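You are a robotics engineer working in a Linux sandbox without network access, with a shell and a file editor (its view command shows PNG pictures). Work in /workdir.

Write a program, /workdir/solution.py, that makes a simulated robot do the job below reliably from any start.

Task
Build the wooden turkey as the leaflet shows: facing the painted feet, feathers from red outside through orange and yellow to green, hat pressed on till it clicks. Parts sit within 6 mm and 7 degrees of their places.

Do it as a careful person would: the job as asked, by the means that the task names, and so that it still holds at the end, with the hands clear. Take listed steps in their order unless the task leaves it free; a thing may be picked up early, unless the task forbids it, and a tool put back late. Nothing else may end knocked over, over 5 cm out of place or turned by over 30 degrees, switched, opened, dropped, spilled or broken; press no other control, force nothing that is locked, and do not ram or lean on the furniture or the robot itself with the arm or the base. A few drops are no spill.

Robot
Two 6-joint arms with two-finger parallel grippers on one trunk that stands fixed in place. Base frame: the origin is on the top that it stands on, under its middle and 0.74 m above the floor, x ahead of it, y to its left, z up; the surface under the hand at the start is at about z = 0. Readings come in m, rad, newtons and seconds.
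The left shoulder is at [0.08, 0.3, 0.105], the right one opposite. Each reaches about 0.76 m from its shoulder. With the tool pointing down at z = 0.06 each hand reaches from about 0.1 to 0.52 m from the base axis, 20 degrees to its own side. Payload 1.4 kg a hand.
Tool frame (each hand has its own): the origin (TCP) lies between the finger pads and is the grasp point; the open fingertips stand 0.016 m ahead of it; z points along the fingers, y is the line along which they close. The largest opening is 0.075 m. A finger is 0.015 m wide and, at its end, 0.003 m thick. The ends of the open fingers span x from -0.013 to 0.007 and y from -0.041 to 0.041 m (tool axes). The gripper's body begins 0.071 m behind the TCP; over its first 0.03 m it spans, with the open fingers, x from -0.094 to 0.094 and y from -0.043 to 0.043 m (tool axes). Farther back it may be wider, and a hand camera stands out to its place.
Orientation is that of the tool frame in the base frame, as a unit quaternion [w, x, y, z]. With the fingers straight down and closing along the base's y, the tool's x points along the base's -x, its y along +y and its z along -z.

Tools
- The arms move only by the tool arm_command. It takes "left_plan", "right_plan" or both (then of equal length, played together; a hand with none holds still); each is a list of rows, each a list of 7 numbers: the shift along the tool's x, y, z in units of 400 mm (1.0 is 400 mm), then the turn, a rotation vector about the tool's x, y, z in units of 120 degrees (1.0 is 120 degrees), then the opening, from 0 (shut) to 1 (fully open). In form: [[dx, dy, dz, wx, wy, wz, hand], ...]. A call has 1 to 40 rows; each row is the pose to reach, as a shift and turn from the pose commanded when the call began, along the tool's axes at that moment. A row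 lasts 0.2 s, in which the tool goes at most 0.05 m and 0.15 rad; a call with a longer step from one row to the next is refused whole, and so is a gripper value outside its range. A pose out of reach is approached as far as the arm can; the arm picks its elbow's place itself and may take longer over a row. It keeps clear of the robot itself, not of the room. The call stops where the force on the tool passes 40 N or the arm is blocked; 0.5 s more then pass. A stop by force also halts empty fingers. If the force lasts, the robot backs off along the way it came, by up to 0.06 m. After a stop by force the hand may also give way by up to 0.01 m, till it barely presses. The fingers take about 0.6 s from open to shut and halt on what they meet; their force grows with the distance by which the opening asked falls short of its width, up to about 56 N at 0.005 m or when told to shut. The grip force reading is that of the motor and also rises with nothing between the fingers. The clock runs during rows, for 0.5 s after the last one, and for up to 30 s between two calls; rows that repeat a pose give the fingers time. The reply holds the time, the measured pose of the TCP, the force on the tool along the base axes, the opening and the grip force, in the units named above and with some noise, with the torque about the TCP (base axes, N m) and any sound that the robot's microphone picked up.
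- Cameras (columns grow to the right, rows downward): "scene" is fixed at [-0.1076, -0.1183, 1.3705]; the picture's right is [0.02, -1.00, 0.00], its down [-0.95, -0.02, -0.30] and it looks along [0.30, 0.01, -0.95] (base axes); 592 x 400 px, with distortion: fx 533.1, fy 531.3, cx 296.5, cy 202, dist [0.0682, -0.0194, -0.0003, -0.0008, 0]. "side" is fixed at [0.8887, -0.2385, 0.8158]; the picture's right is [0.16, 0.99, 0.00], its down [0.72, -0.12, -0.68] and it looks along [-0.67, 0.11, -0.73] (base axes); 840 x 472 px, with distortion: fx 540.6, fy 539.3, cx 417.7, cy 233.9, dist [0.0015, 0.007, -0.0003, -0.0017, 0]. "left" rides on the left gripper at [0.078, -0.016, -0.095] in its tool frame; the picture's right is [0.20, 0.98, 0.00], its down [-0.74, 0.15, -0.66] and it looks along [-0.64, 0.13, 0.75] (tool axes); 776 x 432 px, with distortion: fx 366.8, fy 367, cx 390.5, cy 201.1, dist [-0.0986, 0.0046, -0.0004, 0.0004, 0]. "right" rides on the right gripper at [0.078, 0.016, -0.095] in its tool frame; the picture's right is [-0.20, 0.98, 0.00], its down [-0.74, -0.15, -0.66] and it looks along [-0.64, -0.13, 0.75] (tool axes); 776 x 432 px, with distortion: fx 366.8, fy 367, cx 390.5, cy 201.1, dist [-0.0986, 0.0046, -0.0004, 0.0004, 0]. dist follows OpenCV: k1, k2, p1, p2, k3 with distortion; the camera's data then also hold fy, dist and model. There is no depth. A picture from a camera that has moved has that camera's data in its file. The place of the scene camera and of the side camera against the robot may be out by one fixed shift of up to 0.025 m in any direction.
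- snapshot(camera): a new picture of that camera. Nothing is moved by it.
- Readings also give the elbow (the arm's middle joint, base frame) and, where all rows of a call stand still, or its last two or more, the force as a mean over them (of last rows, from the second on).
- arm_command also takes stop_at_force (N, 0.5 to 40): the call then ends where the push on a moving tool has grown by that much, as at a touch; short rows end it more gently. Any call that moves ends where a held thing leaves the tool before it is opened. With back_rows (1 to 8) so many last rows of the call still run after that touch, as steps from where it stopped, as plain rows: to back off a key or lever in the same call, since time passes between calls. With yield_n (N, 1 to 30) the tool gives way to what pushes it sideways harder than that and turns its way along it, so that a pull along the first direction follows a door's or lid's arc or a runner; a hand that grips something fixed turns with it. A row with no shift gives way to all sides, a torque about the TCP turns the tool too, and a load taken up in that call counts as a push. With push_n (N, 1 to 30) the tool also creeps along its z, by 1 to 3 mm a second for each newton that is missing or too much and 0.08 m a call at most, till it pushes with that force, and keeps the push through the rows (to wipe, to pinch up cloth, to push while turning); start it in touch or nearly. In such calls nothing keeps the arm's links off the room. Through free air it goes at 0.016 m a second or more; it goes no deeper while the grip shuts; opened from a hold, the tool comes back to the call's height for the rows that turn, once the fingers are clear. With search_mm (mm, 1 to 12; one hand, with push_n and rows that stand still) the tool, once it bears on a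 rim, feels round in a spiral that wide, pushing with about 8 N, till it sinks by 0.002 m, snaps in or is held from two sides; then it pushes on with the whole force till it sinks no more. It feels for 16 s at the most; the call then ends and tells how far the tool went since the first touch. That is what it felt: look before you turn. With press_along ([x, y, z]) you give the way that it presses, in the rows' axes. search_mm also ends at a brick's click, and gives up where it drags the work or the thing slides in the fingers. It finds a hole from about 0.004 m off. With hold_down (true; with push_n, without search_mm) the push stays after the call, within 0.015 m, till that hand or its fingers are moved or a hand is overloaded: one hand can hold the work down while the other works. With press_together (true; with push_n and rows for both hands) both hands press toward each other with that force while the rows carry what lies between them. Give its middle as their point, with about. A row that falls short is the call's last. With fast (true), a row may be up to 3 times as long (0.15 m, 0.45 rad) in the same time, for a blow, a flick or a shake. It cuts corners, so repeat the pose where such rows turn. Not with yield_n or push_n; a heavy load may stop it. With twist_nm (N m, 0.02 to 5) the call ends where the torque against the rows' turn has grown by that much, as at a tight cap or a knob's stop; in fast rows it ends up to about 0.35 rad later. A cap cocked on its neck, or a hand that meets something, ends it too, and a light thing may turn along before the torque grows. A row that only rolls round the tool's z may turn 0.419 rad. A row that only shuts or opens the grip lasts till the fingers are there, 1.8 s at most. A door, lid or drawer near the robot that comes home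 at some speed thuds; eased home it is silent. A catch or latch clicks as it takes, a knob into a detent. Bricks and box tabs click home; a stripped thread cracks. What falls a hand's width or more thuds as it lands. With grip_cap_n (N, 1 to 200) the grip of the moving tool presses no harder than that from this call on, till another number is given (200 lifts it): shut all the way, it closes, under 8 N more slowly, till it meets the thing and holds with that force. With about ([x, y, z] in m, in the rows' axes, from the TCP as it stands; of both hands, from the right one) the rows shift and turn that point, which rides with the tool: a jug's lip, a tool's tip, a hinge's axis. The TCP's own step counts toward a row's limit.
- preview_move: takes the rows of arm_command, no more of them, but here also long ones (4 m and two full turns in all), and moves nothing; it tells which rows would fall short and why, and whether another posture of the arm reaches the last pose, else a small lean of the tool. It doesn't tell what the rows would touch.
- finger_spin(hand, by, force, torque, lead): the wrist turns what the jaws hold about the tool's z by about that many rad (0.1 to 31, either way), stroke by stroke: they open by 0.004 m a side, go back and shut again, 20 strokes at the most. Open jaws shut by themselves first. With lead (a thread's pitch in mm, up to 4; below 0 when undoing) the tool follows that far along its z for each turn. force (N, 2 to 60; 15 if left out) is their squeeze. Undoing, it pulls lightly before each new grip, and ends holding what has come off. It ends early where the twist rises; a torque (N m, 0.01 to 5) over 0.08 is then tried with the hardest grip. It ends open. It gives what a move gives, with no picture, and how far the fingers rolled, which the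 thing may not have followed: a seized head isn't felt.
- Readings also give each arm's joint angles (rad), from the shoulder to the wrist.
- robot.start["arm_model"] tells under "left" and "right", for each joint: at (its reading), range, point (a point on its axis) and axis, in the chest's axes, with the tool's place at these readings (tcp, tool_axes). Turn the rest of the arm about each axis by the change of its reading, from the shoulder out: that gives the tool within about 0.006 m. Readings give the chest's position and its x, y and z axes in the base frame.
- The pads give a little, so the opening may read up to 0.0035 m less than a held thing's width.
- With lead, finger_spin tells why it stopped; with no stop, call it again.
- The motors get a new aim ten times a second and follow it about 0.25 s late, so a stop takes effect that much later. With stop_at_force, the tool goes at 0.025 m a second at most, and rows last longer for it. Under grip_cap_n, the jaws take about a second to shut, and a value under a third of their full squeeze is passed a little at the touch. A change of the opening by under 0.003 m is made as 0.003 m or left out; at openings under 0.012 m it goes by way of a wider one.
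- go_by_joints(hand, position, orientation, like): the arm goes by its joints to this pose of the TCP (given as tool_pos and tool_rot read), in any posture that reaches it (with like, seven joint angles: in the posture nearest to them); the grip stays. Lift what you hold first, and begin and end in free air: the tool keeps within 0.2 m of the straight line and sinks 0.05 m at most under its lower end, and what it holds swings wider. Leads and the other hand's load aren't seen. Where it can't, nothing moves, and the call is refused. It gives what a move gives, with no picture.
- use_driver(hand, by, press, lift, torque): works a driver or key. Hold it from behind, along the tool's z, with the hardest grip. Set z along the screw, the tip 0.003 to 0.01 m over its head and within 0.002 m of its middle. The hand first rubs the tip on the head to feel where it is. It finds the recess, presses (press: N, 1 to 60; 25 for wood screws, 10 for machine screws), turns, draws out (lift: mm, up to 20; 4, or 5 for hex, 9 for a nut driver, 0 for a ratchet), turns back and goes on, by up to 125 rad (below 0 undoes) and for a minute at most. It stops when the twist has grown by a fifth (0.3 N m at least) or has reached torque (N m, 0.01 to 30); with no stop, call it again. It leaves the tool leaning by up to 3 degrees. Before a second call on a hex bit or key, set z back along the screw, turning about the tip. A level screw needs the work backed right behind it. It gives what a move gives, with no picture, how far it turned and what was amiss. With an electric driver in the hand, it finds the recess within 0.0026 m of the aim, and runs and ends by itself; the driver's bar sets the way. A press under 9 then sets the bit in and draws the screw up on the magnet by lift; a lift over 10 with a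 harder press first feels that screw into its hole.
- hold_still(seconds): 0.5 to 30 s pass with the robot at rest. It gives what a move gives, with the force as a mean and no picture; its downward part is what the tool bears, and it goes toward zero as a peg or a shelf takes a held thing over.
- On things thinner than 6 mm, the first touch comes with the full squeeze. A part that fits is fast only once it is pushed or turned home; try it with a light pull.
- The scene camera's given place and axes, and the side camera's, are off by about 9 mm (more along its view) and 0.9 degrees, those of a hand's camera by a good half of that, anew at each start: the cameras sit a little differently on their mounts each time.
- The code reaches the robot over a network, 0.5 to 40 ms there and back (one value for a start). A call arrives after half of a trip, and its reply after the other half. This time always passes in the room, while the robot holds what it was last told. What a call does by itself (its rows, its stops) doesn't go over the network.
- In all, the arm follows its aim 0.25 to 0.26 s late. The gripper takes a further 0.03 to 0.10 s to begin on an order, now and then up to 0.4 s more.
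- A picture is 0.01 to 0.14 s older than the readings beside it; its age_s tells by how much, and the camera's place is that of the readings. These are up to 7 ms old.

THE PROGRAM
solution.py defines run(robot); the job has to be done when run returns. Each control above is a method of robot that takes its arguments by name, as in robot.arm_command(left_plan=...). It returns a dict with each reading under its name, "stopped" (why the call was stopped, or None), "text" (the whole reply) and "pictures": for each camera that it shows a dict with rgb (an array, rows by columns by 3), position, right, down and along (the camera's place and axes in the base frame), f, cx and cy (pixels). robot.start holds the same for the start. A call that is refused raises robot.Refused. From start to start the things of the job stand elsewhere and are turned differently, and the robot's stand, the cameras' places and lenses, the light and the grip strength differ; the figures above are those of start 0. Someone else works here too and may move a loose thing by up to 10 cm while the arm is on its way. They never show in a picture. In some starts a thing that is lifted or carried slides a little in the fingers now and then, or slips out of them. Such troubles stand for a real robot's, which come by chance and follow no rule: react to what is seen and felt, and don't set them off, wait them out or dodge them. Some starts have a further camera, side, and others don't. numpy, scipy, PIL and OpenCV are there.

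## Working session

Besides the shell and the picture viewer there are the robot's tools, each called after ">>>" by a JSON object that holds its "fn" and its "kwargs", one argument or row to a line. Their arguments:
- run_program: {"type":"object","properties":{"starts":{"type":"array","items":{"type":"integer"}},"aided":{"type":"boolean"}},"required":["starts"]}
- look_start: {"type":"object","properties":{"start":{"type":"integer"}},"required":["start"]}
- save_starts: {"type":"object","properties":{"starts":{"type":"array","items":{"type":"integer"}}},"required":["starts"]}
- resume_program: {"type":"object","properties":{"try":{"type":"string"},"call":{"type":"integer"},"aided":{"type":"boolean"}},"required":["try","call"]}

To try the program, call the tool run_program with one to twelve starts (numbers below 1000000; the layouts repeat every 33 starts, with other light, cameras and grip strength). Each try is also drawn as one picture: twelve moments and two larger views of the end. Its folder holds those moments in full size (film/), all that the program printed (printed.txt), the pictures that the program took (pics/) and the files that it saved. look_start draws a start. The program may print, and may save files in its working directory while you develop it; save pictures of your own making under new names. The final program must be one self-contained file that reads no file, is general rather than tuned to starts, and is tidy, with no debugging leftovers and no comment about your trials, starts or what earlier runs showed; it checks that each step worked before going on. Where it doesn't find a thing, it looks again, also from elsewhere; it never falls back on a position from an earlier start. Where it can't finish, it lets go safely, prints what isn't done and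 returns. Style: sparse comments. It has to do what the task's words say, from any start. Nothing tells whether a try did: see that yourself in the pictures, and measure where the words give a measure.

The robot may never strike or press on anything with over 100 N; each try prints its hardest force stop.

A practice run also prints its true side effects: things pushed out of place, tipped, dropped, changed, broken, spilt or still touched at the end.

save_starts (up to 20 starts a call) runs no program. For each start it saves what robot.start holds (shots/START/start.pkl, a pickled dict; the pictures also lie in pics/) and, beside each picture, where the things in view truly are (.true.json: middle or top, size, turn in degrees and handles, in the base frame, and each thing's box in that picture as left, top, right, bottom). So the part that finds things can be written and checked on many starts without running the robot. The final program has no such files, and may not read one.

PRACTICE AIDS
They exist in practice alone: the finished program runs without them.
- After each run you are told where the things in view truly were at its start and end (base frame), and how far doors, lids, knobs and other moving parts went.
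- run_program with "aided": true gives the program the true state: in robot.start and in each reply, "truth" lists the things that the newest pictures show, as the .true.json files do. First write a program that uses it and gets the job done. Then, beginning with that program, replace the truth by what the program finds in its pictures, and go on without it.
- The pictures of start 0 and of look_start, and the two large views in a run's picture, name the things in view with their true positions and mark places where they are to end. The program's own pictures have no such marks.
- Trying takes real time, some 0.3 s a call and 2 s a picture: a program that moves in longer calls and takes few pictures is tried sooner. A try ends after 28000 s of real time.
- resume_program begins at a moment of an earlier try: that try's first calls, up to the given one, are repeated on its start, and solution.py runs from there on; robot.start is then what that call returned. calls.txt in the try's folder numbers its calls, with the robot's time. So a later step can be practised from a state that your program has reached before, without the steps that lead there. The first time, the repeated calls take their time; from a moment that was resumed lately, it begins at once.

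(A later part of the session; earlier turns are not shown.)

View /workdir/runs/043_start86/film.png

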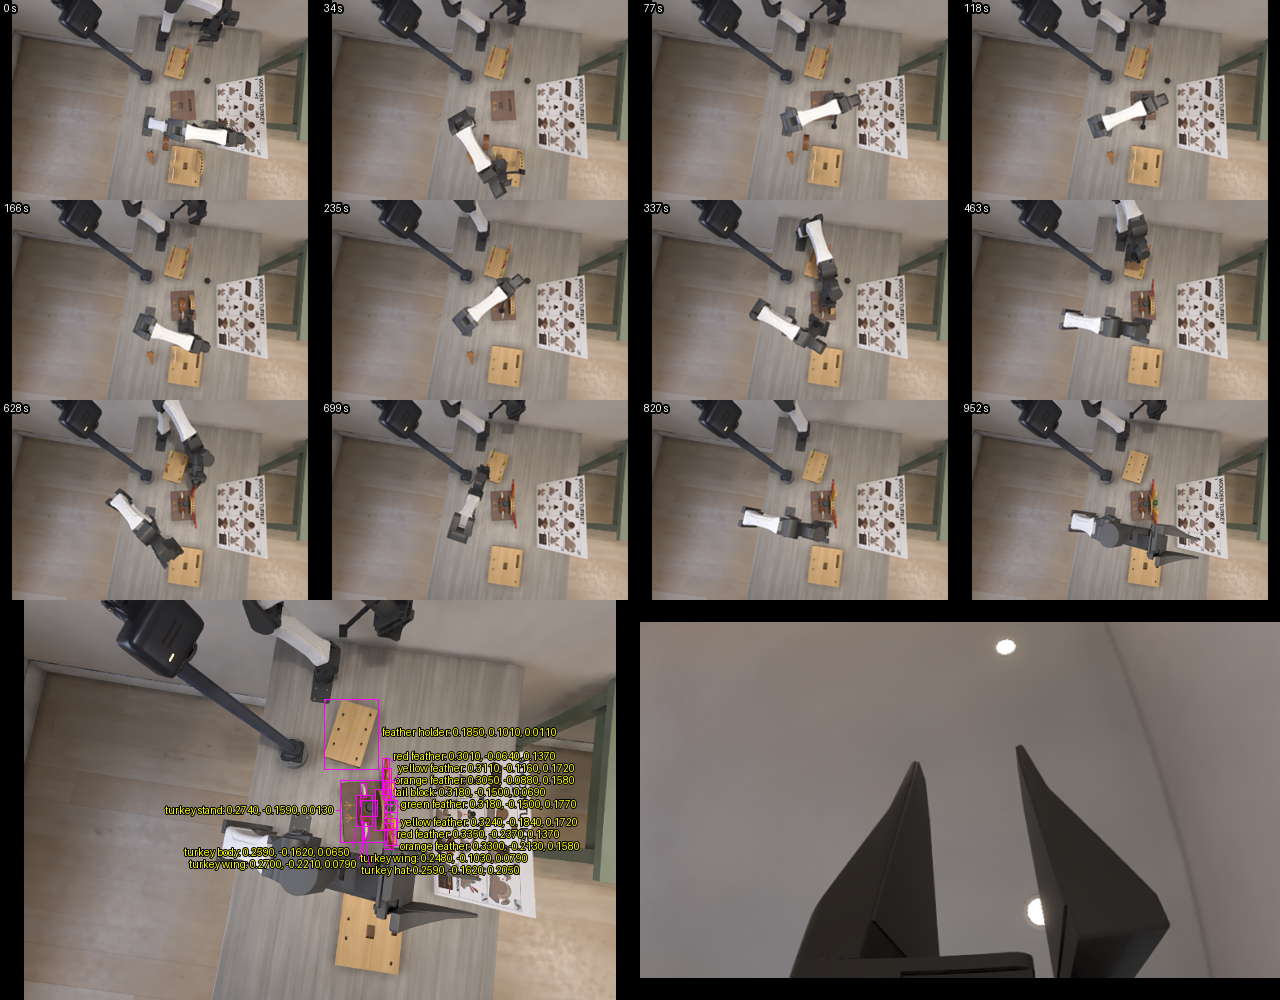

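```bash
cd /workdir; ls runs/043_start86/pics | grep png | tr '\n' ' ' | cut -c1-3500; echo; cat src/j_seek.py
```

```text
000_left.png 000_right.png 000_scene.png 000_side.png 008_scene.png 009_side.png 015_left.png 018_left.png 027_right.png 031_right.png 037_right.png 040_right.png 043_right.png 047_right.png 052_right.png 058_right.png 064_right.png 073_right.png 078_right.png 087_right.png 090_right.png 094_right.png 099_right.png 105_right.png 109_right.png 112_right.png 121_right.png 127_right.png 135_right.png 138_right.png 141_right.png 147_right.png 151_right.png 157_right.png 158_left.png 167_right.png 168_left.png 176_right.png 179_right.png 182_right.png 185_right.png 191_right.png 201_right.png 202_left.png 205_right.png 206_left.png 209_right.png 210_left.png 218_left.png 226_left.png 227_right.png 230_left.png 231_right.png 234_left.png 235_right.png 243_right.png 248_right.png 252_right.png 255_right.png 268_right.png 273_right.png 281_right.png 284_right.png 287_right.png 292_right.png 300_right.png 301_left.png 305_right.png 306_left.png 309_right.png 310_left.png 317_left.png 323_left.png 333_left.png 334_right.png 342_left.png 343_right.png 350_left.png 358_right.png 361_right.png 364_right.png 370_right.png 373_right.png 378_right.png 390_right.png 396_right.png 403_left.png 406_left.png 409_left.png 415_left.png 418_left.png 421_left.png 424_left.png 432_left.png 440_left.png 445_left.png 449_left.png 454_left.png 461_left.png 462_right.png 465_scene.png 466_side.png 469_left.png 472_left.png 479_right.png 483_right.png 486_right.png 491_right.png 498_right.png 499_left.png 502_right.png 503_left.png 506_right.png 507_left.png 515_left.png 524_left.png 525_right.png 528_left.png 529_right.png 532_left.png 533_right.png 540_right.png 546_right.png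 551_right.png 552_left.png 555_right.png 556_left.png 559_right.png 560_left.png 568_right.png 569_left.png 576_right.png 584_left.png 587_left.png 590_left.png 595_left.png 598_left.png 601_left.png 605_left.png 613_left.png 618_left.png 625_right.png 628_left.png 629_right.png 633_scene.png 634_side.png 637_right.png 640_right.png 647_right.png 654_right.png 657_right.png 660_right.png 666_right.png 673_right.png 674_left.png 677_right.png 678_left.png 681_right.png 682_left.png 689_left.png 698_left.png 699_right.png 702_left.png 703_right.png 707_left.png 708_right.png 715_right.png 722_right.png 725_right.png 728_right.png 731_right.png 739_right.png 744_right.png 752_left.png 755_left.png 758_left.png 763_left.png 766_left.png 771_left.png 772_right.png 780_left.png 781_right.png 788_left.png 796_right.png 799_right.png 802_right.png 807_right.png 810_right.png 813_right.png 821_right.png 826_right.png 831_right.png 835_right.png 838_right.png 843_right.png 850_right.png 851_left.png 854_right.png 855_left.png 858_right.png 859_left.png 862_right.png 863_left.png 870_left.png 879_left.png 880_right.png 883_left.png 884_right.png 887_left.png 888_right.png 896_right.png 901_right.png 904_right.png 907_right.png 915_right.png 920_right.png 925_right.png 

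from i_pilot import *

# ---------------------------------------------------------------- keeping track of things


class Seeker(Pilot):
    """Finds things, at the start and when they are no longer where they were."""

    def __init__(self, robot):
        super().__init__(robot)
        self.fixed_cameras = [name for name in self.world.cameras if name not in HANDS]
        self.surveyed = False

    def scan(self, view):
        """Search a view for what is missing or not where it was."""
        finder = Finder(self.world, view, self.surveyed)
        finder.find_missing()
        for thing in self.world.known():
            if self.seen[thing] is False and not isinstance(thing.parent, Arm) and not self.world.track_closely(view, thing):
                if not finder.find(thing, 0.75):
                    thing.found = thing.misses < 2
            elif thing.parent is None and thing.name != "stand" and (
                    thing.ill_fitting or thing.kind.grasps and self.seen[thing] and finder.taken(thing, thing.pose())):
                thing.ill_fitting = False
                finder.find(thing, 0.75)

    def overview(self):
        for hand in HANDS:
            self.park(hand)
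        for camera in self.fixed_cameras:
            self.scan(self.look(camera))

    def look_at(self, point, hands=None, near=0.28, merit=None):
        """Search around a point with the first of these hands that can see it, else with the nearer one."""
        for hand in hands or sorted(HANDS, key=lambda h: bool(self.arms[h].held) + np.linalg.norm(point - FOOT[h])):
            self.park(other_hand(hand))
            if self.visit(hand, self.viewpoint(hand, point, near, 1.6 * near, merit)):
                self.scan(self.look(hand))
                return True
        return False

    def survey(self):
        world = self.world
        for hand, arm in self.arms.items():
            raised = arm.angles() - 0.55 * np.eye(6)[1]
            self.follow(hand, [between(arm.angles(), raised), between(raised, PARKED)], 0.035)
        self.overview()
        for hand in HANDS:
            for target in sorted((t for t in world.things[:3] if t.found), key=lambda t: np.linalg.norm(t.middle() - FOOT[hand]))[:2]:
                self.look_at(target.middle(), [hand])
        self.surveyed = True

    def confirm(self, things, views=4, facing=0 * Z):
        """Look at things from changing sides, best along facing, until each has been seen or is given up as lost."""
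        for attempt in range(views):
            things = [t for t in things if t.known()]
            if not things:
                break
            side = unit(self.world.rng.normal(size=3) * [1, 1, 0] * (1 if attempt else 0.5) - Z)
            middle = np.mean([t.middle() for t in things], 0)
            if self.look_at(middle, near=0.22, merit=lambda sight: 2 * sight @ side + 3 * np.abs(sight @ facing)):
                things = [t for t in things if not self.seen[t]]
        return things

    def hunt(self, enough, near):
        """Search the table, from a point outward, until enough() holds."""
        self.overview()
        spots = [np.array([x, y, 0.02]) for x in (0.12, 0.33, 0.52) for y in np.arange(-0.7, 0.71, 0.2)]
        edges = Space(self.world, "left").edges
        spots = [s for s in spots if edges[0] < s[1] < edges[1]]
        for spot in [near * [1, 1, 0] + 0.02 * Z] + sorted(spots, key=lambda s: np.linalg.norm(s - near)):
            if enough():
                break
            self.look_at(spot)
```

```bash
cd /workdir; sed -n 430,468p runs/043_start86/calls.txt | tr '\n' ';'; python3 - <<'E'
import cv2,numpy as np,glob
def m(names,cols,out,sc=0.55):
    ims=[]
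    for n in names:
        f=glob.glob(f'/workdir/runs/043_start86/pics/{n:03d}_*.png')[0]
        im=cv2.resize(cv2.imread(f),(int(776*sc),int(432*sc)))
        cv2.putText(im,f.split('/')[-1],(5,15),0,0.5,(0,255,255),1); ims.append(im)
    while len(ims)%cols: ims.append(np.zeros_like(ims[0]))
    cv2.imwrite(out,np.vstack([np.hstack(ims[i:i+cols]) for i in range(0,len(ims),cols)]))
m([403,409,415,418,421,424,432,440,445,449,454,461,462,465,466,469,472,479],3,'/tmp/m.jpg',0.6)
E
```

```text
430 491.1 s arm_command;431 491.1 s snapshot;432 496.7 s preview_move;433 501.4 s arm_command;434 501.4 s preview_move;435 502.8 s arm_command;436 502.9 s preview_move;437 507.0 s arm_command;438 507.0 s snapshot;439 507.3 s preview_move;440 509.2 s arm_command;441 509.2 s snapshot;442 509.6 s preview_move;443 511.6 s arm_command;444 511.6 s snapshot;445 511.9 s preview_move;446 513.2 s arm_command;447 513.2 s preview_move;448 517.8 s arm_command;449 517.8 s snapshot;450 519.0 s preview_move;451 524.1 s arm_command;452 524.1 s preview_move;453 525.7 s arm_command;454 525.7 s preview_move;455 530.2 s arm_command;456 530.2 s snapshot;457 530.3 s snapshot;458 530.6 s preview_move;459 532.3 s arm_command;460 532.3 s snapshot;461 532.5 s snapshot;462 532.7 s preview_move;463 534.4 s arm_command;464 534.4 s snapshot;465 534.5 s snapshot;466 534.7 s preview_move;467 536.0 s arm_command;468 536.0 s preview_move;
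```

View /tmp/m.jpg

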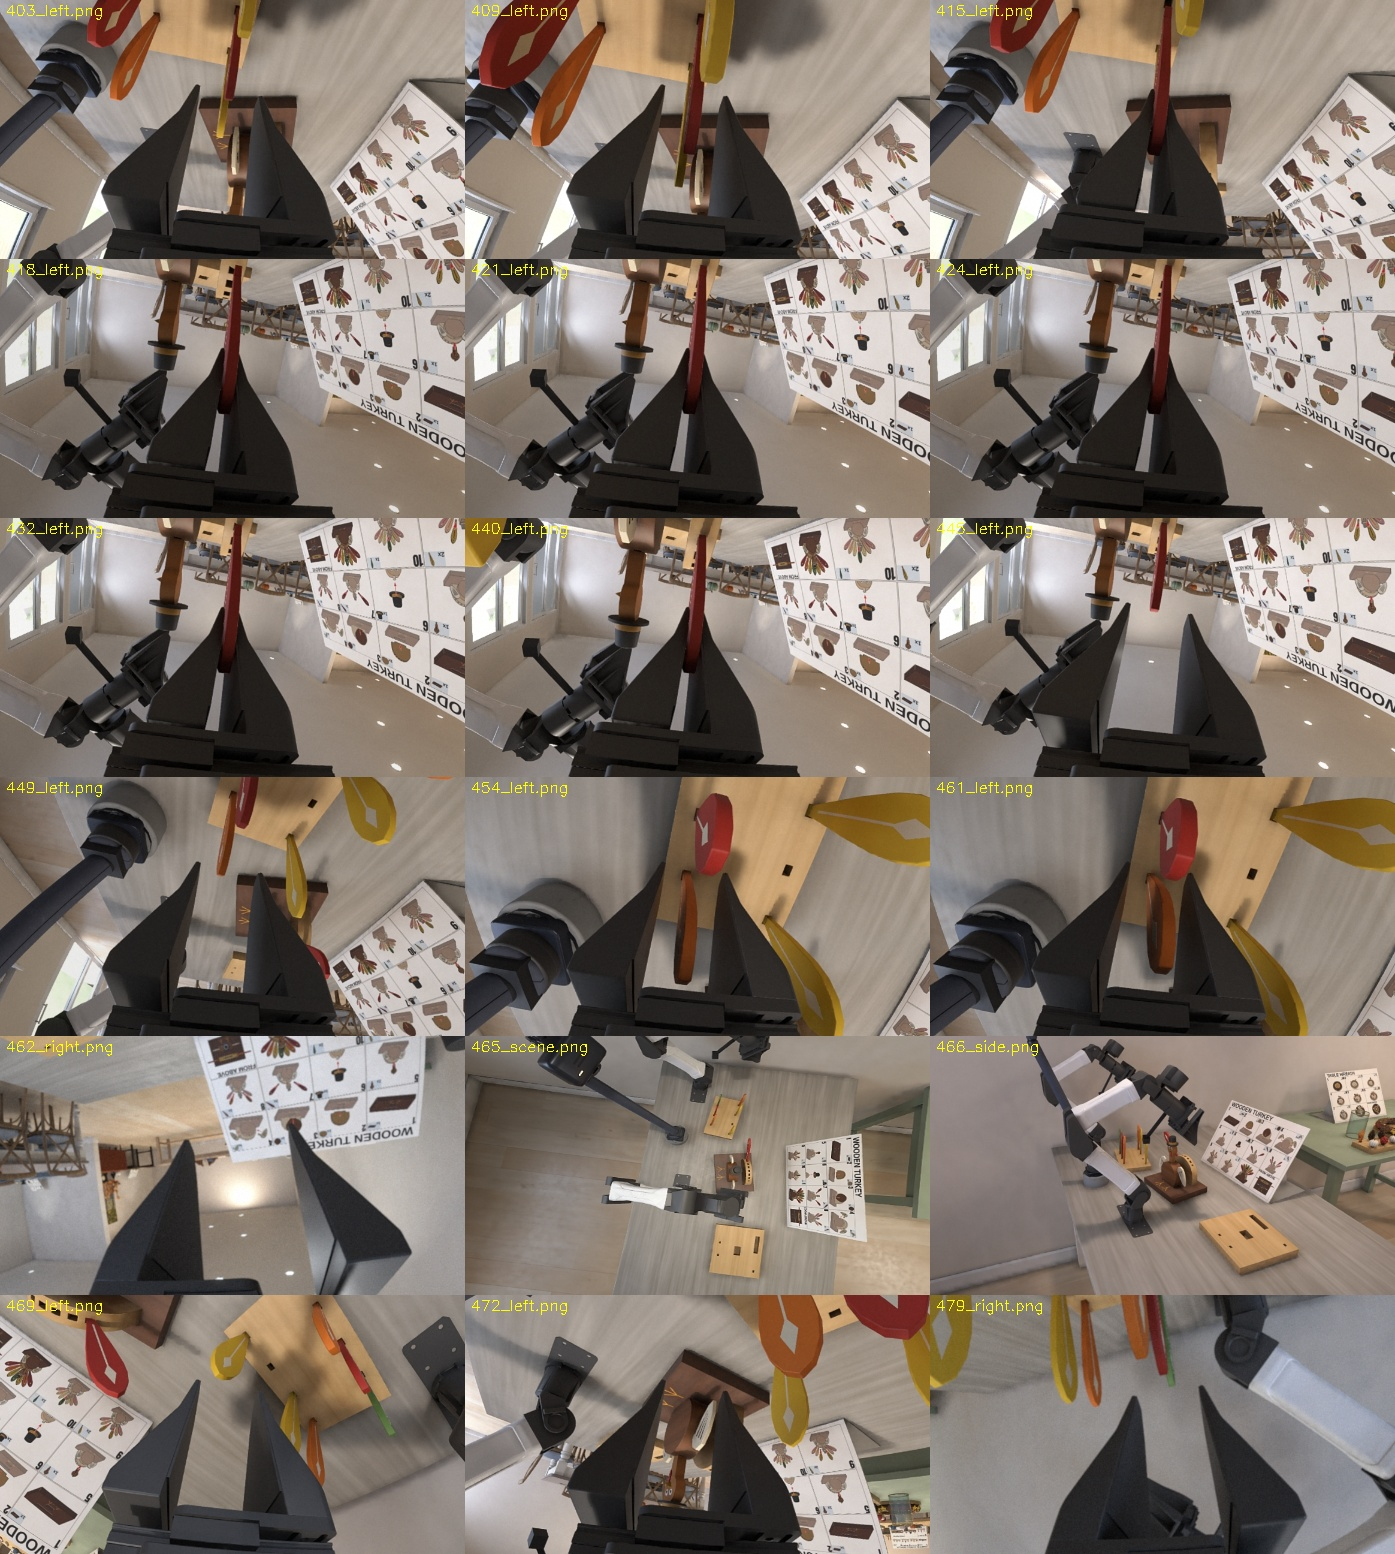

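```bash
cd /workdir; dev/stub; cat src/g_space.py
```

```text
from f_find import *

# ---------------------------------------------------------------- free space and paths

SLAB = lump(box((-2000, 2000), (-2000, 2000), (-500, 0)))
SLACKS = (0, 0, 0.001, 0.001, 0.003, 0.003, 0.005, 0.006, 0.008, 0.01, 0.01)
FAR = 0.03
PARKED = np.array([0, -0.75, 1.85, 1.2, 0, 0])
RESTS = np.array([PARKED, [0, -0.35, 1.0, 0.4, 0, 0], [0.7, -0.75, 1.85, 1.2, 0, 0], [1.5, 0.1, 0.9, 0.4, 0, 0]])


def clearance(movers, obstacles, cap=FAR):
    """Least distance, up to cap, for each of n moments. Both lists hold (shape, pose, slack); movers have n poses."""
    out = np.full(len(movers[0][1]), cap)
    to_local = inv(np.array([np.broadcast_to(T, movers[0][1].shape) for _, T, _ in obstacles])
                   if any(T.ndim == 3 for _, T, _ in obstacles) else np.array([T[None] for _, T, _ in obstacles]))
    middles, halves, slacks = (np.array(c)[:, None] for c in zip(*[(s.middle, s.half, k) for s, _, k in obstacles]))
    for shape, T, slack in movers:
        centre = T[:, :3, :3] @ shape.middle + T[:, :3, 3]
        local = (to_local[..., :3, :3] @ centre[..., None])[..., 0] + to_local[..., :3, 3]
        apart = np.linalg.norm(np.maximum(np.abs(local - middles) - halves, 0), axis=-1) - shape.radius - slack - slacks
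        for m in np.flatnonzero((apart < out).any(1)):
            n = np.flatnonzero((apart[m] < out) & (out > -0.004))
            if len(n):
                M = (to_local[m, n] if to_local.shape[1] > 1 else to_local[m]) @ T[n]
                points = shape.probes @ np.swapaxes(M[:, :3, :3], 1, 2) + M[:, None, :3, 3]
                both = slack + slacks[m, 0]
                out[n] = np.minimum(out[n], obstacles[m][0].distance(points, cap + both).min(1) - both)
    return out


def slackened(shapes, extra=0.0):
    return [(s, T, k + extra) for (s, T), k in zip(shapes, SLACKS)]


class Space:
    """Where one arm is free to be. The other arm counts where it stands, unless alone is set."""

    def __init__(self, world, hand, alone=False, ignore=()):
        self.world, self.arm = world, world.arms[hand]
        self.other = other = world.arms[other_hand(hand)]
        self.things = [t for t in world.known() if t is not self.arm.held and t not in ignore and not (alone and t is other.held)]
        sides = np.concatenate([apply(t.pose(), t.shape.corners)[:, 1] for t in world.known() if t.parent is None] + [[0.345, -0.8]])
        self.edges = sides.min() - 0.1, sides.max() + 0.08
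        self.fixed = [(SLAB, np.eye(4), 0), (POLE, np.eye(4), 0.012), (FOOT_SHAPE, other.foot.local, 0.005),
                      (SLAB, frame(self.edges[0] * Y, Y, Z), 0), (SLAB, frame(self.edges[1] * Y, -Y, Z), 0),
                      (SLAB, frame(-0.25 * X, X, Z), 0)]
        if not alone:
            self.fixed += slackened(other.shapes(), 0.002)

    def obstacles(self, without=()):
        return self.fixed + [(t.shape, t.pose(), 0.012 if t.name == "leaflet" else 0) for t in self.things if t not in without]

    def of_arm(self, Q, width, cap=FAR, extra=()):
        """Clearance of the arm at true joint angles Q from the room, and from itself as the robot reckons it."""
        out = clearance(slackened(arm_shapes(self.arm.hand, self.arm.frames(Q), width)), self.obstacles() + list(extra), cap)
        frames = link_frames(self.arm.hand, Q - self.arm.errors[:6])
        shapes = slackened(arm_shapes(self.arm.hand, frames, width))
        own = [(LINK_SHAPES[1], frames[:, 1], -0.004), (FOOT_SHAPE, pose(FOOT[self.arm.hand]), 0.011)]
        out = np.minimum(out, clearance(shapes[:8] + shapes[10:], own, cap) + 0.003)
        out = np.minimum(out, clearance(shapes[7:8], [(LINK_SHAPES[2], frames[:, 2], -0.015)], cap) + 0.003)
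        ahead = (frames[:, 4, :2, 3] - FOOT[self.arm.hand][:2]) * np.column_stack([np.cos(Q[:, 0]), np.sin(Q[:, 0])])
        return np.where(ahead.sum(1) > 0.05, out, -1)

    def of_load(self, Q, shape, local, cap=FAR):
        frames = self.arm.frames(Q)
        own = [(LINK_SHAPES[i], frames[:, i], 0) for i in (1, 2)] + [(FOOT_SHAPE, self.arm.foot.local, 0)]
        load = [(shape, frames[:, 6] @ local, 0)]
        return np.minimum(clearance(load, self.obstacles(), cap), clearance(load, own, cap))

    def at(self, Q, cap=FAR):
        out, held = self.of_arm(Q, self.arm.width, cap), self.arm.held
        return out if held is None else np.minimum(out, self.of_load(Q, held.shape, held.local, cap))

    def from_other(self, Q, cap):
        """Clearance from the other arm's links."""
        return clearance(slackened(self.arm.shapes(Q)), slackened(self.other.shapes())[6:], cap)

    def rests(self):
        """The postures in which the other arm can wait."""
        rests = RESTS * [Q_SIGN[self.arm.hand][0], 1, 1, 1, 1, 1]
        return rests[(Space(self.world, self.other.hand, alone=True).at(rests) > 0.02) | (rests[:, 0] == 0)]

    def from_rests(self, Q, cap):
        """Clearance from the other arm in each of its waiting postures."""
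        shapes = slackened(self.arm.shapes(Q))
        return np.array([clearance(shapes, slackened(self.other.shapes(rest)), cap) for rest in self.rests])

    def path(self, goal, margin, growth, barred):
        """Corners of a free path in joint space from where the arm is that stays away from the barred angles, or None."""
        start, rng = self.arm.angles(), self.world.rng
        ends = np.array([start, goal])
        offsets = self.arm.errors[:6]
        low, high = Q_LOW + np.maximum(offsets, 0) + 0.06, Q_HIGH + np.minimum(offsets, 0) - 0.06
        low[2] = CRANK + 0.5
        rules = [(self.at, margin, growth), (self.from_other, 3 * margin, 1.25 * growth)]
        rules += [(lambda Q, cap, q=q: np.minimum(sweep(Q - q), cap), 0.12, 0.3) for q in barred]
        rules = [(measure, wanted, slope, measure(ends, wanted) - 0.0015) for measure, wanted, slope in rules]

        def reach(a, b):
            """The share of the way from a to b that is free; near the ends, less clearance will do."""
            Q = between(a, b)
            for part in np.array_split(np.arange(len(Q)), len(Q) // 25 + 1):
                gone = sweep(Q[part, None] - ends)
                blocked = np.any([measure(Q[part], wanted + 0.001) < np.minimum((at_ends + slope * gone).min(1), wanted)
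                                  for measure, wanted, slope, at_ends in rules], 0)
                if blocked.any():
                    return max(part[blocked.argmax()] - 2, 0) / len(Q)
            return 1.0

        def shorten(corners):
            out = corners[:1]
            while len(corners) > 1:
                k = next(k for k in range(len(corners) - 1, 0, -1) if k == 1 or reach(corners[0], corners[k]) == 1)
                corners = corners[k:]
                out.append(corners[0])
            return out

        if reach(start, goal) == 1:
            return [start, goal]
        trees = [[[start]], [[goal]]]
        for attempt in range(400):
            grown, met = trees[attempt % 2], trees[1 - attempt % 2]
            aim = self.escape(grown[0][0], attempt // 2, low, high)
            if aim is None:
                mix = rng.uniform(0, 1, 6)
                aim = np.clip(mix * start + (1 - mix) * goal + rng.normal(size=6) * (0.3 + attempt / 250) - 0.3 * np.eye(6)[1], low, high)
            branch = grown[0] if attempt < 10 else min(grown, key=lambda b: sweep(b[-1] - aim))
            share = reach(branch[-1], aim)
            if share * sweep(aim - branch[-1]) < 0.02:
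                continue
            branch = branch + [branch[-1] + share * (aim - branch[-1])]
            grown.append(branch)
            for other in sorted(met, key=lambda b: sweep(b[-1] - branch[-1]))[:2]:
                if reach(branch[-1], other[-1]) == 1:
                    corners = branch + other[::-1]
                    return shorten(corners if attempt % 2 == 0 else corners[::-1])
        return None

    def escape(self, q, attempt, low, high):
        """Likely first moves out of a tight place."""
        if attempt in (0, 3):
            return np.clip(q - np.eye(6)[1] * (0.5 + 0.1 * attempt), low, high)
        if attempt in (1, 2, 4):
            T = self.arm.frames(q)[6]
            out, room = self.arm.solve(shifted(T, 0.08 * {1: Z, 2: -T[:3, 2], 4: unit(FOOT[self.arm.hand] * Y - T[:3, 3] * Y) + Z / 2}[attempt]))
            return np.clip(out, low, high) if room > -0.3 else None
        return None


def sweep(change):
    """About how far parts of the arm move for a change of the joint angles."""
    return np.linalg.norm(change * [0.5, 0.5, 0.45, 0.3, 0.25, 0.16], axis=-1)


def between(a, b, spacing=0.014):
    return np.linspace(a, b, int(sweep(b - a) / spacing) + 2)
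```

>>> {"fn": "run_program", "kwargs": {
  "starts": [86,88,101,119,121,152]
}}

```text
start 86: the program ran to its end; ended at 1568 s after 1288 calls; force stops 0; side effects: none; picture: runs/044_start86/film.png
truly, at the start (base frame, m): turkey stand middle [0.274, -0.159, 0.013], turned -79.0 degrees; tail block middle [0.414, -0.502, 0.069], turned -89.0 degrees; turkey body middle [0.193, -0.412, 0.053], turned -88.0 degrees; turkey wing middle [0.264, -0.489, 0.032], turned 91.0 degrees; turkey wing middle [0.266, -0.598, 0.032], turned -89.0 degrees; turkey head middle [0.113, -0.529, 0.009], turned -159.0 degrees; red feather middle [0.148, 0.133, 0.076], turned -97.0 degrees; orange feather middle [0.247, 0.202, 0.076], turned -97.0 degrees; yellow feather middle [0.227, 0.042, 0.076], turned -97.0 degrees; green feather middle [0.155, 0.187, 0.076], turned -97.0 degrees; yellow feather middle [0.241, 0.149, 0.076], turned -97.0 degrees; orange feather middle [0.142, 0.079, 0.076], turned -97.0 degrees; red feather middle [0.234, 0.095, 0.076], turned -97.0 degrees; turkey hat middle [0.418, 0.039, 0.015], turned 101.0 degrees; feather holder middle [0.19, 0.128, 0.011], turned -97.0 degrees; turkey leaflet middle [0.604, -0.177, 0.133], turned -83.0 degrees
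truly, at the end (base frame, m): turkey stand middle [0.274, -0.159, 0.013], turned -79.0 degrees; tail block middle [0.319, -0.15, 0.069], turned 101.0 degrees; turkey body middle [0.259, -0.162, 0.065], turned 101.0 degrees; turkey wing middle [0.248, -0.102, 0.079], turned 101.0 degrees; turkey wing middle [0.271, -0.221, 0.079], turned -79.0 degrees; turkey head middle [0.255, -0.163, 0.148], turned -78.0 degrees; red feather middle [0.301, -0.064, 0.137], turned 101.0 degrees; orange feather middle [0.305, -0.088, 0.158], turned 101.0 degrees; yellow feather middle [0.323, -0.185, 0.172], turned -79.0 degrees; green feather middle [0.319, -0.151, 0.177], turned -80.0 degrees; yellow feather middle [0.31, -0.117, 0.172], turned -79.0 degrees; orange feather middle [0.33, -0.213, 0.158], turned -79.0 degrees; red feather middle [0.336, -0.237, 0.137], turned -79.0 degrees; turkey hat middle [0.259, -0.162, 0.205], turned 61.0 degrees; feather holder middle [0.193, 0.128, 0.011], turned -98.0 degrees
tail: the tail is not as it was thought to be
tail: the tail is not as it was thought to be
tail: the tail is not as it was thought to be
tail: the tail is not as it was thought to be
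tail: the tail is not as it was thought to be
red: the red is not as it was thought to be
red: the red is not as it was thought to be
red: the red does not sit in the fingers as it should
red: the red is not as it was thought to be
red: the red is not as it was thought to be
red: the red is not as it was thought to be
red: the red is not as it was thought to be
red: the red is not as it was thought to be
red: no way is found to set in the red
orange: the orange is not as it was thought to be
red: the red is not as it was thought to be
orange: the orange is not as it was thought to be
orange: the orange is not as it was thought to be
The turkey is built.

start 88: the program ran to its end; ended at 957 s after 887 calls; force stops 0; side effects: none; picture: runs/044_start88/film.png
truly, at the start (base frame, m): turkey stand middle [0.324, -0.143, 0.013], turned -81.0 degrees; tail block middle [0.339, -0.437, 0.069], turned -69.0 degrees; turkey body middle [0.517, -0.573, 0.053], turned -90.0 degrees; turkey wing middle [0.194, -0.476, 0.032], turned 111.0 degrees; turkey wing middle [0.233, -0.578, 0.032], turned -69.0 degrees; turkey head middle [0.338, -0.317, 0.009], turned -79.0 degrees; red feather middle [0.249, 0.183, 0.076], turned -112.0 degrees; orange feather middle [0.363, 0.224, 0.076], turned -112.0 degrees; yellow feather middle [0.301, 0.075, 0.076], turned -112.0 degrees; green feather middle [0.27, 0.235, 0.076], turned -112.0 degrees; yellow feather middle [0.343, 0.174, 0.076], turned -112.0 degrees; orange feather middle [0.229, 0.133, 0.076], turned -112.0 degrees; red feather middle [0.322, 0.125, 0.076], turned -112.0 degrees; turkey hat middle [0.082, -0.146, 0.015], turned 118.0 degrees; feather holder middle [0.287, 0.167, 0.011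], turned -112.0 degrees; parts holder middle [0.283, -0.501, 0.013], turned -69.0 degrees
truly, at the end (base frame, m): turkey stand middle [0.324, -0.143, 0.013], turned -81.0 degrees; tail block middle [0.369, -0.137, 0.069], turned 99.0 degrees; turkey body middle [0.309, -0.146, 0.065], turned 99.0 degrees; turkey wing middle [0.3, -0.086, 0.079], turned 99.0 degrees; turkey wing middle [0.318, -0.205, 0.079], turned -81.0 degrees; turkey head middle [0.304, -0.146, 0.148], turned -82.0 degrees; red feather middle [0.382, -0.224, 0.137], turned 99.0 degrees; orange feather middle [0.358, -0.074, 0.158], turned 99.0 degrees; yellow feather middle [0.374, -0.171, 0.172], turned -81.0 degrees; green feather middle [0.369, -0.136, 0.177], turned 98.0 degrees; yellow feather middle [0.361, -0.103, 0.172], turned -81.0 degrees; orange feather middle [0.375, -0.2, 0.158], turned -81.0 degrees; red feather middle [0.355, -0.05, 0.137], turned -81.0 degrees; turkey hat middle [0.309, -0.145, 0.205], turned 175.0 degrees; feather holder middle [0.288, 0.168, 0.011], turned -112.0 degrees; parts holder middle [0.284, -0.501, 0.013], turned -70.0 degrees
tail: the tail or its place has shifted
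head: the head is not as it was thought to be
hat: the right arm cannot follow the way planned
hat: the right arm cannot follow the way planned
The turkey is built.

start 101: the program ran to its end; ended at 916 s after 822 calls; force stops 0; side effects: none; picture: runs/044_start101/film.png
truly, at the start (base frame, m): turkey stand middle [0.367, -0.119, 0.013], turned 2.0 degrees; tail block middle [0.445, -0.331, 0.069], turned -90.0 degrees; turkey body middle [0.21, -0.353, 0.053], turned 57.0 degrees; turkey wing middle [0.295, -0.316, 0.032], turned 90.0 degrees; turkey wing middle [0.295, -0.425, 0.032], turned -90.0 degrees; turkey head middle [0.247, -0.545, 0.009], turned -109.0 degrees; red feather middle [0.346, 0.281, 0.076], turned -97.0 degrees; orange feather middle [0.446, 0.35, 0.076], turned -97.0 degrees; yellow feather middle [0.426, 0.189, 0.076], turned -97.0 degrees; green feather middle [0.353, 0.334, 0.076], turned -97.0 degrees; yellow feather middle [0.439, 0.296, 0.076], turned -97.0 degrees; orange feather middle [0.34, 0.227, 0.076], turned -97.0 degrees; red feather middle [0.432, 0.243, 0.076], turned -97.0 degrees; turkey hat middle [0.288, 0.04, 0.015], turned -156.0 degrees; feather holder middle [0.388, 0.275, 0.011], turned -97.0 degrees; parts holder middle [0.37, -0.37, 0.013], turned -90.0 degrees
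truly, at the end (base frame, m): turkey stand middle [0.367, -0.119, 0.013], turned 2.0 degrees; tail block middle [0.366, -0.074, 0.069], turned 2.0 degrees; turkey body middle [0.367, -0.134, 0.065], turned 2.0 degrees; turkey wing middle [0.427, -0.132, 0.079], turned 2.0 degrees; turkey wing middle [0.307, -0.136, 0.079], turned -178.0 degrees; turkey head middle [0.367, -0.139, 0.148], turned 2.0 degrees; red feather middle [0.454, -0.071, 0.137], turned -178.0 degrees; orange feather middle [0.429, -0.071, 0.158], turned -178.0 degrees; yellow feather middle [0.331, -0.073, 0.172], turned -178.0 degrees; green feather middle [0.365, -0.077, 0.177], turned -178.0 degrees; yellow feather middle [0.4, -0.073, 0.172], turned -178.0 degrees; orange feather middle [0.302, -0.075, 0.158], turned -178.0 degrees; red feather middle [0.277, -0.077, 0.137], turned -178.0 degrees; turkey hat middle [0.367, -0.134, 0.205], turned 147.0 degrees; parts holder middle [0.37, -0.37, 0.013], turned -90.0 degrees; feather holder middle [0.389, 0.275, 0.011], turned -97.0 degrees
The turkey is built.

start 119: the program ran to its end; ended at 1195 s after 981 calls; force stops 0; side effects: none; picture: runs/044_start119/film.png
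truly, at the start (base frame, m): turkey stand middle [0.274, -0.159, 0.013], turned -79.0 degrees; tail block middle [0.414, -0.502, 0.069], turned -89.0 degrees; turkey body middle [0.193, -0.412, 0.053], turned -88.0 degrees; turkey wing middle [0.264, -0.489, 0.032], turned 91.0 degrees; turkey wing middle [0.266, -0.598, 0.032], turned -89.0 degrees; turkey head middle [0.113, -0.529, 0.009], turned -159.0 degrees; red feather middle [0.148, 0.133, 0.076], turned -97.0 degrees; orange feather middle [0.247, 0.202, 0.076], turned -97.0 degrees; yellow feather middle [0.227, 0.042, 0.076], turned -97.0 degrees; green feather middle [0.155, 0.187, 0.076], turned -97.0 degrees; yellow feather middle [0.241, 0.149, 0.076], turned -97.0 degrees; orange feather middle [0.142, 0.079, 0.076], turned -97.0 degrees; red feather middle [0.234, 0.095, 0.076], turned -97.0 degrees; turkey hat middle [0.418, 0.039, 0.015], turned 101.0 degrees; turkey leaflet middle [0.604, -0.177, 0.133], turned -83.0 degrees; parts holder middle [0.34, -0.543, 0.013], turned -89.0 degrees
truly, at the end (base frame, m): turkey stand middle [0.274, -0.159, 0.013], turned -79.0 degrees; tail block middle [0.318, -0.15, 0.069], turned 101.0 degrees; turkey body middle [0.259, -0.162, 0.065], turned 101.0 degrees; turkey wing middle [0.271, -0.221, 0.079], turned -79.0 degrees; turkey wing middle [0.247, -0.103, 0.079], turned 101.0 degrees; turkey head middle [0.254, -0.164, 0.148], turned -78.0 degrees; red feather middle [0.335, -0.237, 0.137], turned 101.0 degrees; orange feather middle [0.33, -0.213, 0.158], turned 101.0 degrees; yellow feather middle [0.323, -0.185, 0.172], turned -79.0 degrees; green feather middle [0.318, -0.151, 0.177], turned -80.0 degrees; yellow feather middle [0.311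, -0.116, 0.172], turned -79.0 degrees; orange feather middle [0.305, -0.088, 0.158], turned -79.0 degrees; red feather middle [0.301, -0.064, 0.137], turned -79.0 degrees; turkey hat middle [0.259, -0.163, 0.205], turned 38.0 degrees; feather holder middle [0.193, 0.147, 0.011], turned -99.0 degrees
wing: the right arm was stopped: stopped in row 17 (right hand): the held thing left the tool; the commanded pose is now the measured one
red: a pose is out of the left arm's reach
red: the red is not as it was thought to be
orange: the orange is not as it was thought to be
The turkey is built.

start 121: the program ran to its end; ended at 1048 s after 912 calls; force stops 0; side effects: none; picture: runs/044_start121/film.png
truly, at the start (base frame, m): turkey stand middle [0.324, -0.143, 0.013], turned -81.0 degrees; tail block middle [0.339, -0.437, 0.069], turned -69.0 degrees; turkey body middle [0.517, -0.573, 0.053], turned -90.0 degrees; turkey wing middle [0.194, -0.476, 0.032], turned 111.0 degrees; turkey wing middle [0.233, -0.578, 0.032], turned -69.0 degrees; turkey head middle [0.338, -0.317, 0.009], turned -79.0 degrees; red feather middle [0.249, 0.182, 0.076], turned -112.0 degrees; orange feather middle [0.363, 0.224, 0.076], turned -112.0 degrees; yellow feather middle [0.302, 0.073, 0.076], turned -112.0 degrees; green feather middle [0.27, 0.233, 0.076], turned -112.0 degrees; yellow feather middle [0.342, 0.174, 0.076], turned -112.0 degrees; orange feather middle [0.229, 0.132, 0.076], turned -112.0 degrees; red feather middle [0.322, 0.124, 0.076], turned -112.0 degrees; turkey hat middle [0.082, -0.146, 0.015], turned 118.0 degrees; feather holder middle [0.287, 0.167, 0.011], turned -112.0 degrees; parts holder middle [0.283, -0.501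, 0.013], turned -69.0 degrees
truly, at the end (base frame, m): turkey stand middle [0.324, -0.143, 0.013], turned -81.0 degrees; tail block middle [0.369, -0.136, 0.069], turned 99.0 degrees; turkey body middle [0.31, -0.145, 0.065], turned 99.0 degrees; turkey wing middle [0.301, -0.086, 0.079], turned 99.0 degrees; turkey wing middle [0.319, -0.205, 0.079], turned -81.0 degrees; turkey head middle [0.304, -0.146, 0.148], turned -81.0 degrees; red feather middle [0.38, -0.224, 0.137], turned 99.0 degrees; orange feather middle [0.357, -0.073, 0.158], turned 99.0 degrees; yellow feather middle [0.373, -0.171, 0.172], turned -81.0 degrees; green feather middle [0.366, -0.135, 0.177], turned -81.0 degrees; yellow feather middle [0.362, -0.102, 0.172], turned -81.0 degrees; orange feather middle [0.378, -0.199, 0.158], turned -81.0 degrees; red feather middle [0.353, -0.049, 0.137], turned -81.0 degrees; turkey hat middle [0.309, -0.145, 0.205], turned -151.0 degrees; feather holder middle [0.286, 0.168, 0.011], turned -112.0 degrees; parts holder middle [0.284, -0.501, 0.013], turned -69.0 degrees
hat: the right arm cannot follow the way planned
hat: the right arm cannot follow the way planned
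hat: the right arm cannot follow the way planned
hat: the right arm cannot follow the way planned
The turkey is built.

start 152: the program ran to its end; ended at 935 s after 843 calls; force stops 0; side effects: none; picture: runs/044_start152/film.png
truly, at the start (base frame, m): turkey stand middle [0.274, -0.159, 0.013], turned -79.0 degrees; tail block middle [0.414, -0.502, 0.069], turned -89.0 degrees; turkey body middle [0.193, -0.412, 0.053], turned -88.0 degrees; turkey wing middle [0.264, -0.489, 0.032], turned 91.0 degrees; turkey wing middle [0.266, -0.598, 0.032], turned -89.0 degrees; turkey head middle [0.113, -0.529, 0.009], turned -159.0 degrees; red feather middle [0.148, 0.133, 0.076], turned -97.0 degrees; orange feather middle [0.247, 0.202, 0.076], turned -97.0 degrees; yellow feather middle [0.227, 0.042, 0.076], turned -97.0 degrees; green feather middle [0.155, 0.187, 0.076], turned -97.0 degrees; yellow feather middle [0.241, 0.149, 0.076], turned -97.0 degrees; orange feather middle [0.142, 0.079, 0.076], turned -97.0 degrees; red feather middle [0.234, 0.095, 0.076], turned -97.0 degrees; turkey hat middle [0.418, 0.039, 0.015], turned 101.0 degrees; feather holder middle [0.19, 0.128, 0.011], turned -97.0 degrees; turkey leaflet middle [0.604, -0.177, 0.133], turned -83.0 degrees
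truly, at the end (base frame, m): turkey stand middle [0.274, -0.159, 0.013], turned -79.0 degrees; tail block middle [0.318, -0.15, 0.069], turned 102.0 degrees; turkey body middle [0.259, -0.162, 0.065], turned 101.0 degrees; turkey wing middle [0.247, -0.103, 0.079], turned 101.0 degrees; turkey wing middle [0.271, -0.221, 0.079], turned -79.0 degrees; turkey head middle [0.254, -0.163, 0.148], turned -78.0 degrees; red feather middle [0.337, -0.236, 0.137], turned -78.0 degrees; orange feather middle [0.331, -0.212, 0.158], turned 102.0 degrees; yellow feather middle [0.323, -0.184, 0.172], turned -78.0 degrees; green feather middle [0.315, -0.151, 0.177], turned -78.0 degrees; yellow feather middle [0.31, -0.116, 0.172], turned -78.0 degrees; orange feather middle [0.306, -0.087, 0.158], turned -78.0 degrees; red feather middle [0.3, -0.064, 0.137], turned -78.0 degrees; turkey hat middle [0.259, -0.162, 0.205], turned 26.0 degrees; feather holder middle [0.19, 0.128, 0.011], turned -97.0 degrees
The turkey is built.
```

```bash
cd /workdir; dev/S 044 | cut -c1-220 | head -150
```

```text
## 044_start101 time 1012 907 822 915.6 click True ho 9 helper 4 short 1 1 0 0 1 1 4 4 2 2 1 1 1 1 1 1 0 0 -1 -1 
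## 044_start119 time 1290 1134 981 1195.0 click True ho 8 helper 4 short 0 0 1 1 0 0 0 0 1 1 -0 -0 2 2 1 1 1 1 -0 -0 
survey done; missing ['red']
  SHIFT 43 tail in hand [ 2.3 -0.   3.4] 0deg
!!! MISHAP call 121 the right arm was stopped: stopped in row 17 (right hand): the held thing left the tool; the commanded pose is now the measured on
  FOUND wing in side at [ 306.9 -316.7    3. ] z [-0.9 -0.4  0. ] in None was None
  FOUND red in side at [138.6 109.6  76.1] z [0. 0. 1.] in quiver was None
  SHIFT 455 rack on table [-2.4 19.9 -0.2] 2deg
!!! MISHAP call 485 a pose is out of the left arm's reach
  SHIFT 487 rack on table [ 0.4 -9.4 -0.3] 2deg
  RENAMED [('orange', 'red', True, array([671.2,   1.9,   0.1,   0.1])), ('red', 'orange', False, array([291.1,   4.4,   3.6,  10. ]))]
  SHIFT 512 quiver on table [ 5.2 19.   0. ] 2deg
!!! MISHAP call 512 the red is not as it was thought to be
  FOUND orange in scene at [152.2 127.8  76.1] z [ 0.1 -0.   1. ] in quiver was None
## 044_start121 time 1165 1035 912 1048.4 click True ho 11 helper 5 short 1 1 1 1 1 1 1 1 -1 -1 0 0 0 0 -0 -0 1 1 1 1 
!!! MISHAP call 325 the right arm cannot follow the way planned
!!! MISHAP call 333 the right arm cannot follow the way planned
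!!! MISHAP call 346 the right arm cannot follow the way planned
!!! MISHAP call 354 the right arm cannot follow the way planned
## 044_start152 time 1052 946 843 935.4 click True ho 9 helper 4 short -3 -3 2 2 0 0 1 1 -0 -0 0 0 1 1 0 0 1 1 2 2 
## 044_start86 time 1741 1419 1288 1568.0 click True ho 14 helper 6 short 2 2 2 2 1 1 1 1 1 1 0 0 -0 -0 -1 -1 -2 -2 -1 -1 1 1 
  FOUND quiver in left at [209.2 171.8  11. ] z [-0. -0.  1.] in None was [203.5 119.   11. ]
  FOUND stand in left at [ 297.2 -118.4   13.1] z [ 0. -0.  1.] in None was [ 284.1 -168.3   13. ]
  RENAMED [('green', 'red', True, array([119.4,   0.1,   0. ,   0. ])), ('red', 'green', True, array([0., 0., 0., 0.]))]
  SHIFT 29 rack on table [-3.4 12.3  0. ] 1deg
  SHIFT 29 body on table [-6.5  9.7 -0.3] 1deg
  SHIFT 29 head on table [-4.3  8.1  0.4] 1deg
!!! MISHAP call 32 the tail is not as it was thought to be
  SHIFT 39 rack on table [  2.7 -31.4   0. ] 0deg
  SHIFT 39 quiver on table [ 5.8 12.9 -0. ] 2deg
  SHIFT 39 body on table [  2.7 -32.2  -0. ] 1deg
  SHIFT 39 head on table [  4.7 -32.1   0.1] 2deg
  FOUND stand in scene at [ 280.2 -175.    13. ] z [0. 0. 1.] in None was [ 289.1 -131.7   13.3]
## 044_start88 time 1059 947 887 956.9 click True ho 12 helper 2 short -2 -2 1 1 0 0 -1 -1 -1 -1 1 1 2 2 -0 -0 1 1 0 0 
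  SHIFT 43 tail in hand [ 6.6  0.1 28.4] 16deg
!!! MISHAP call 43 the tail or its place has shifted
  SHIFT 50 tail in hand [4.4 0.6 3.9] 14deg
  SHIFT 158 head on table [ 0.2 -0.5  0. ] 15deg
!!! MISHAP call 253 the head is not as it was thought to be
  FOUND head in right at [ 328.  -319.3    8.3] z [-1.  -0.2  0.2] in None was [ 328.4 -318.2   14.3]
!!! MISHAP call 361 the right arm cannot follow the way planned
!!! MISHAP call 367 the right arm cannot follow the way planned
```

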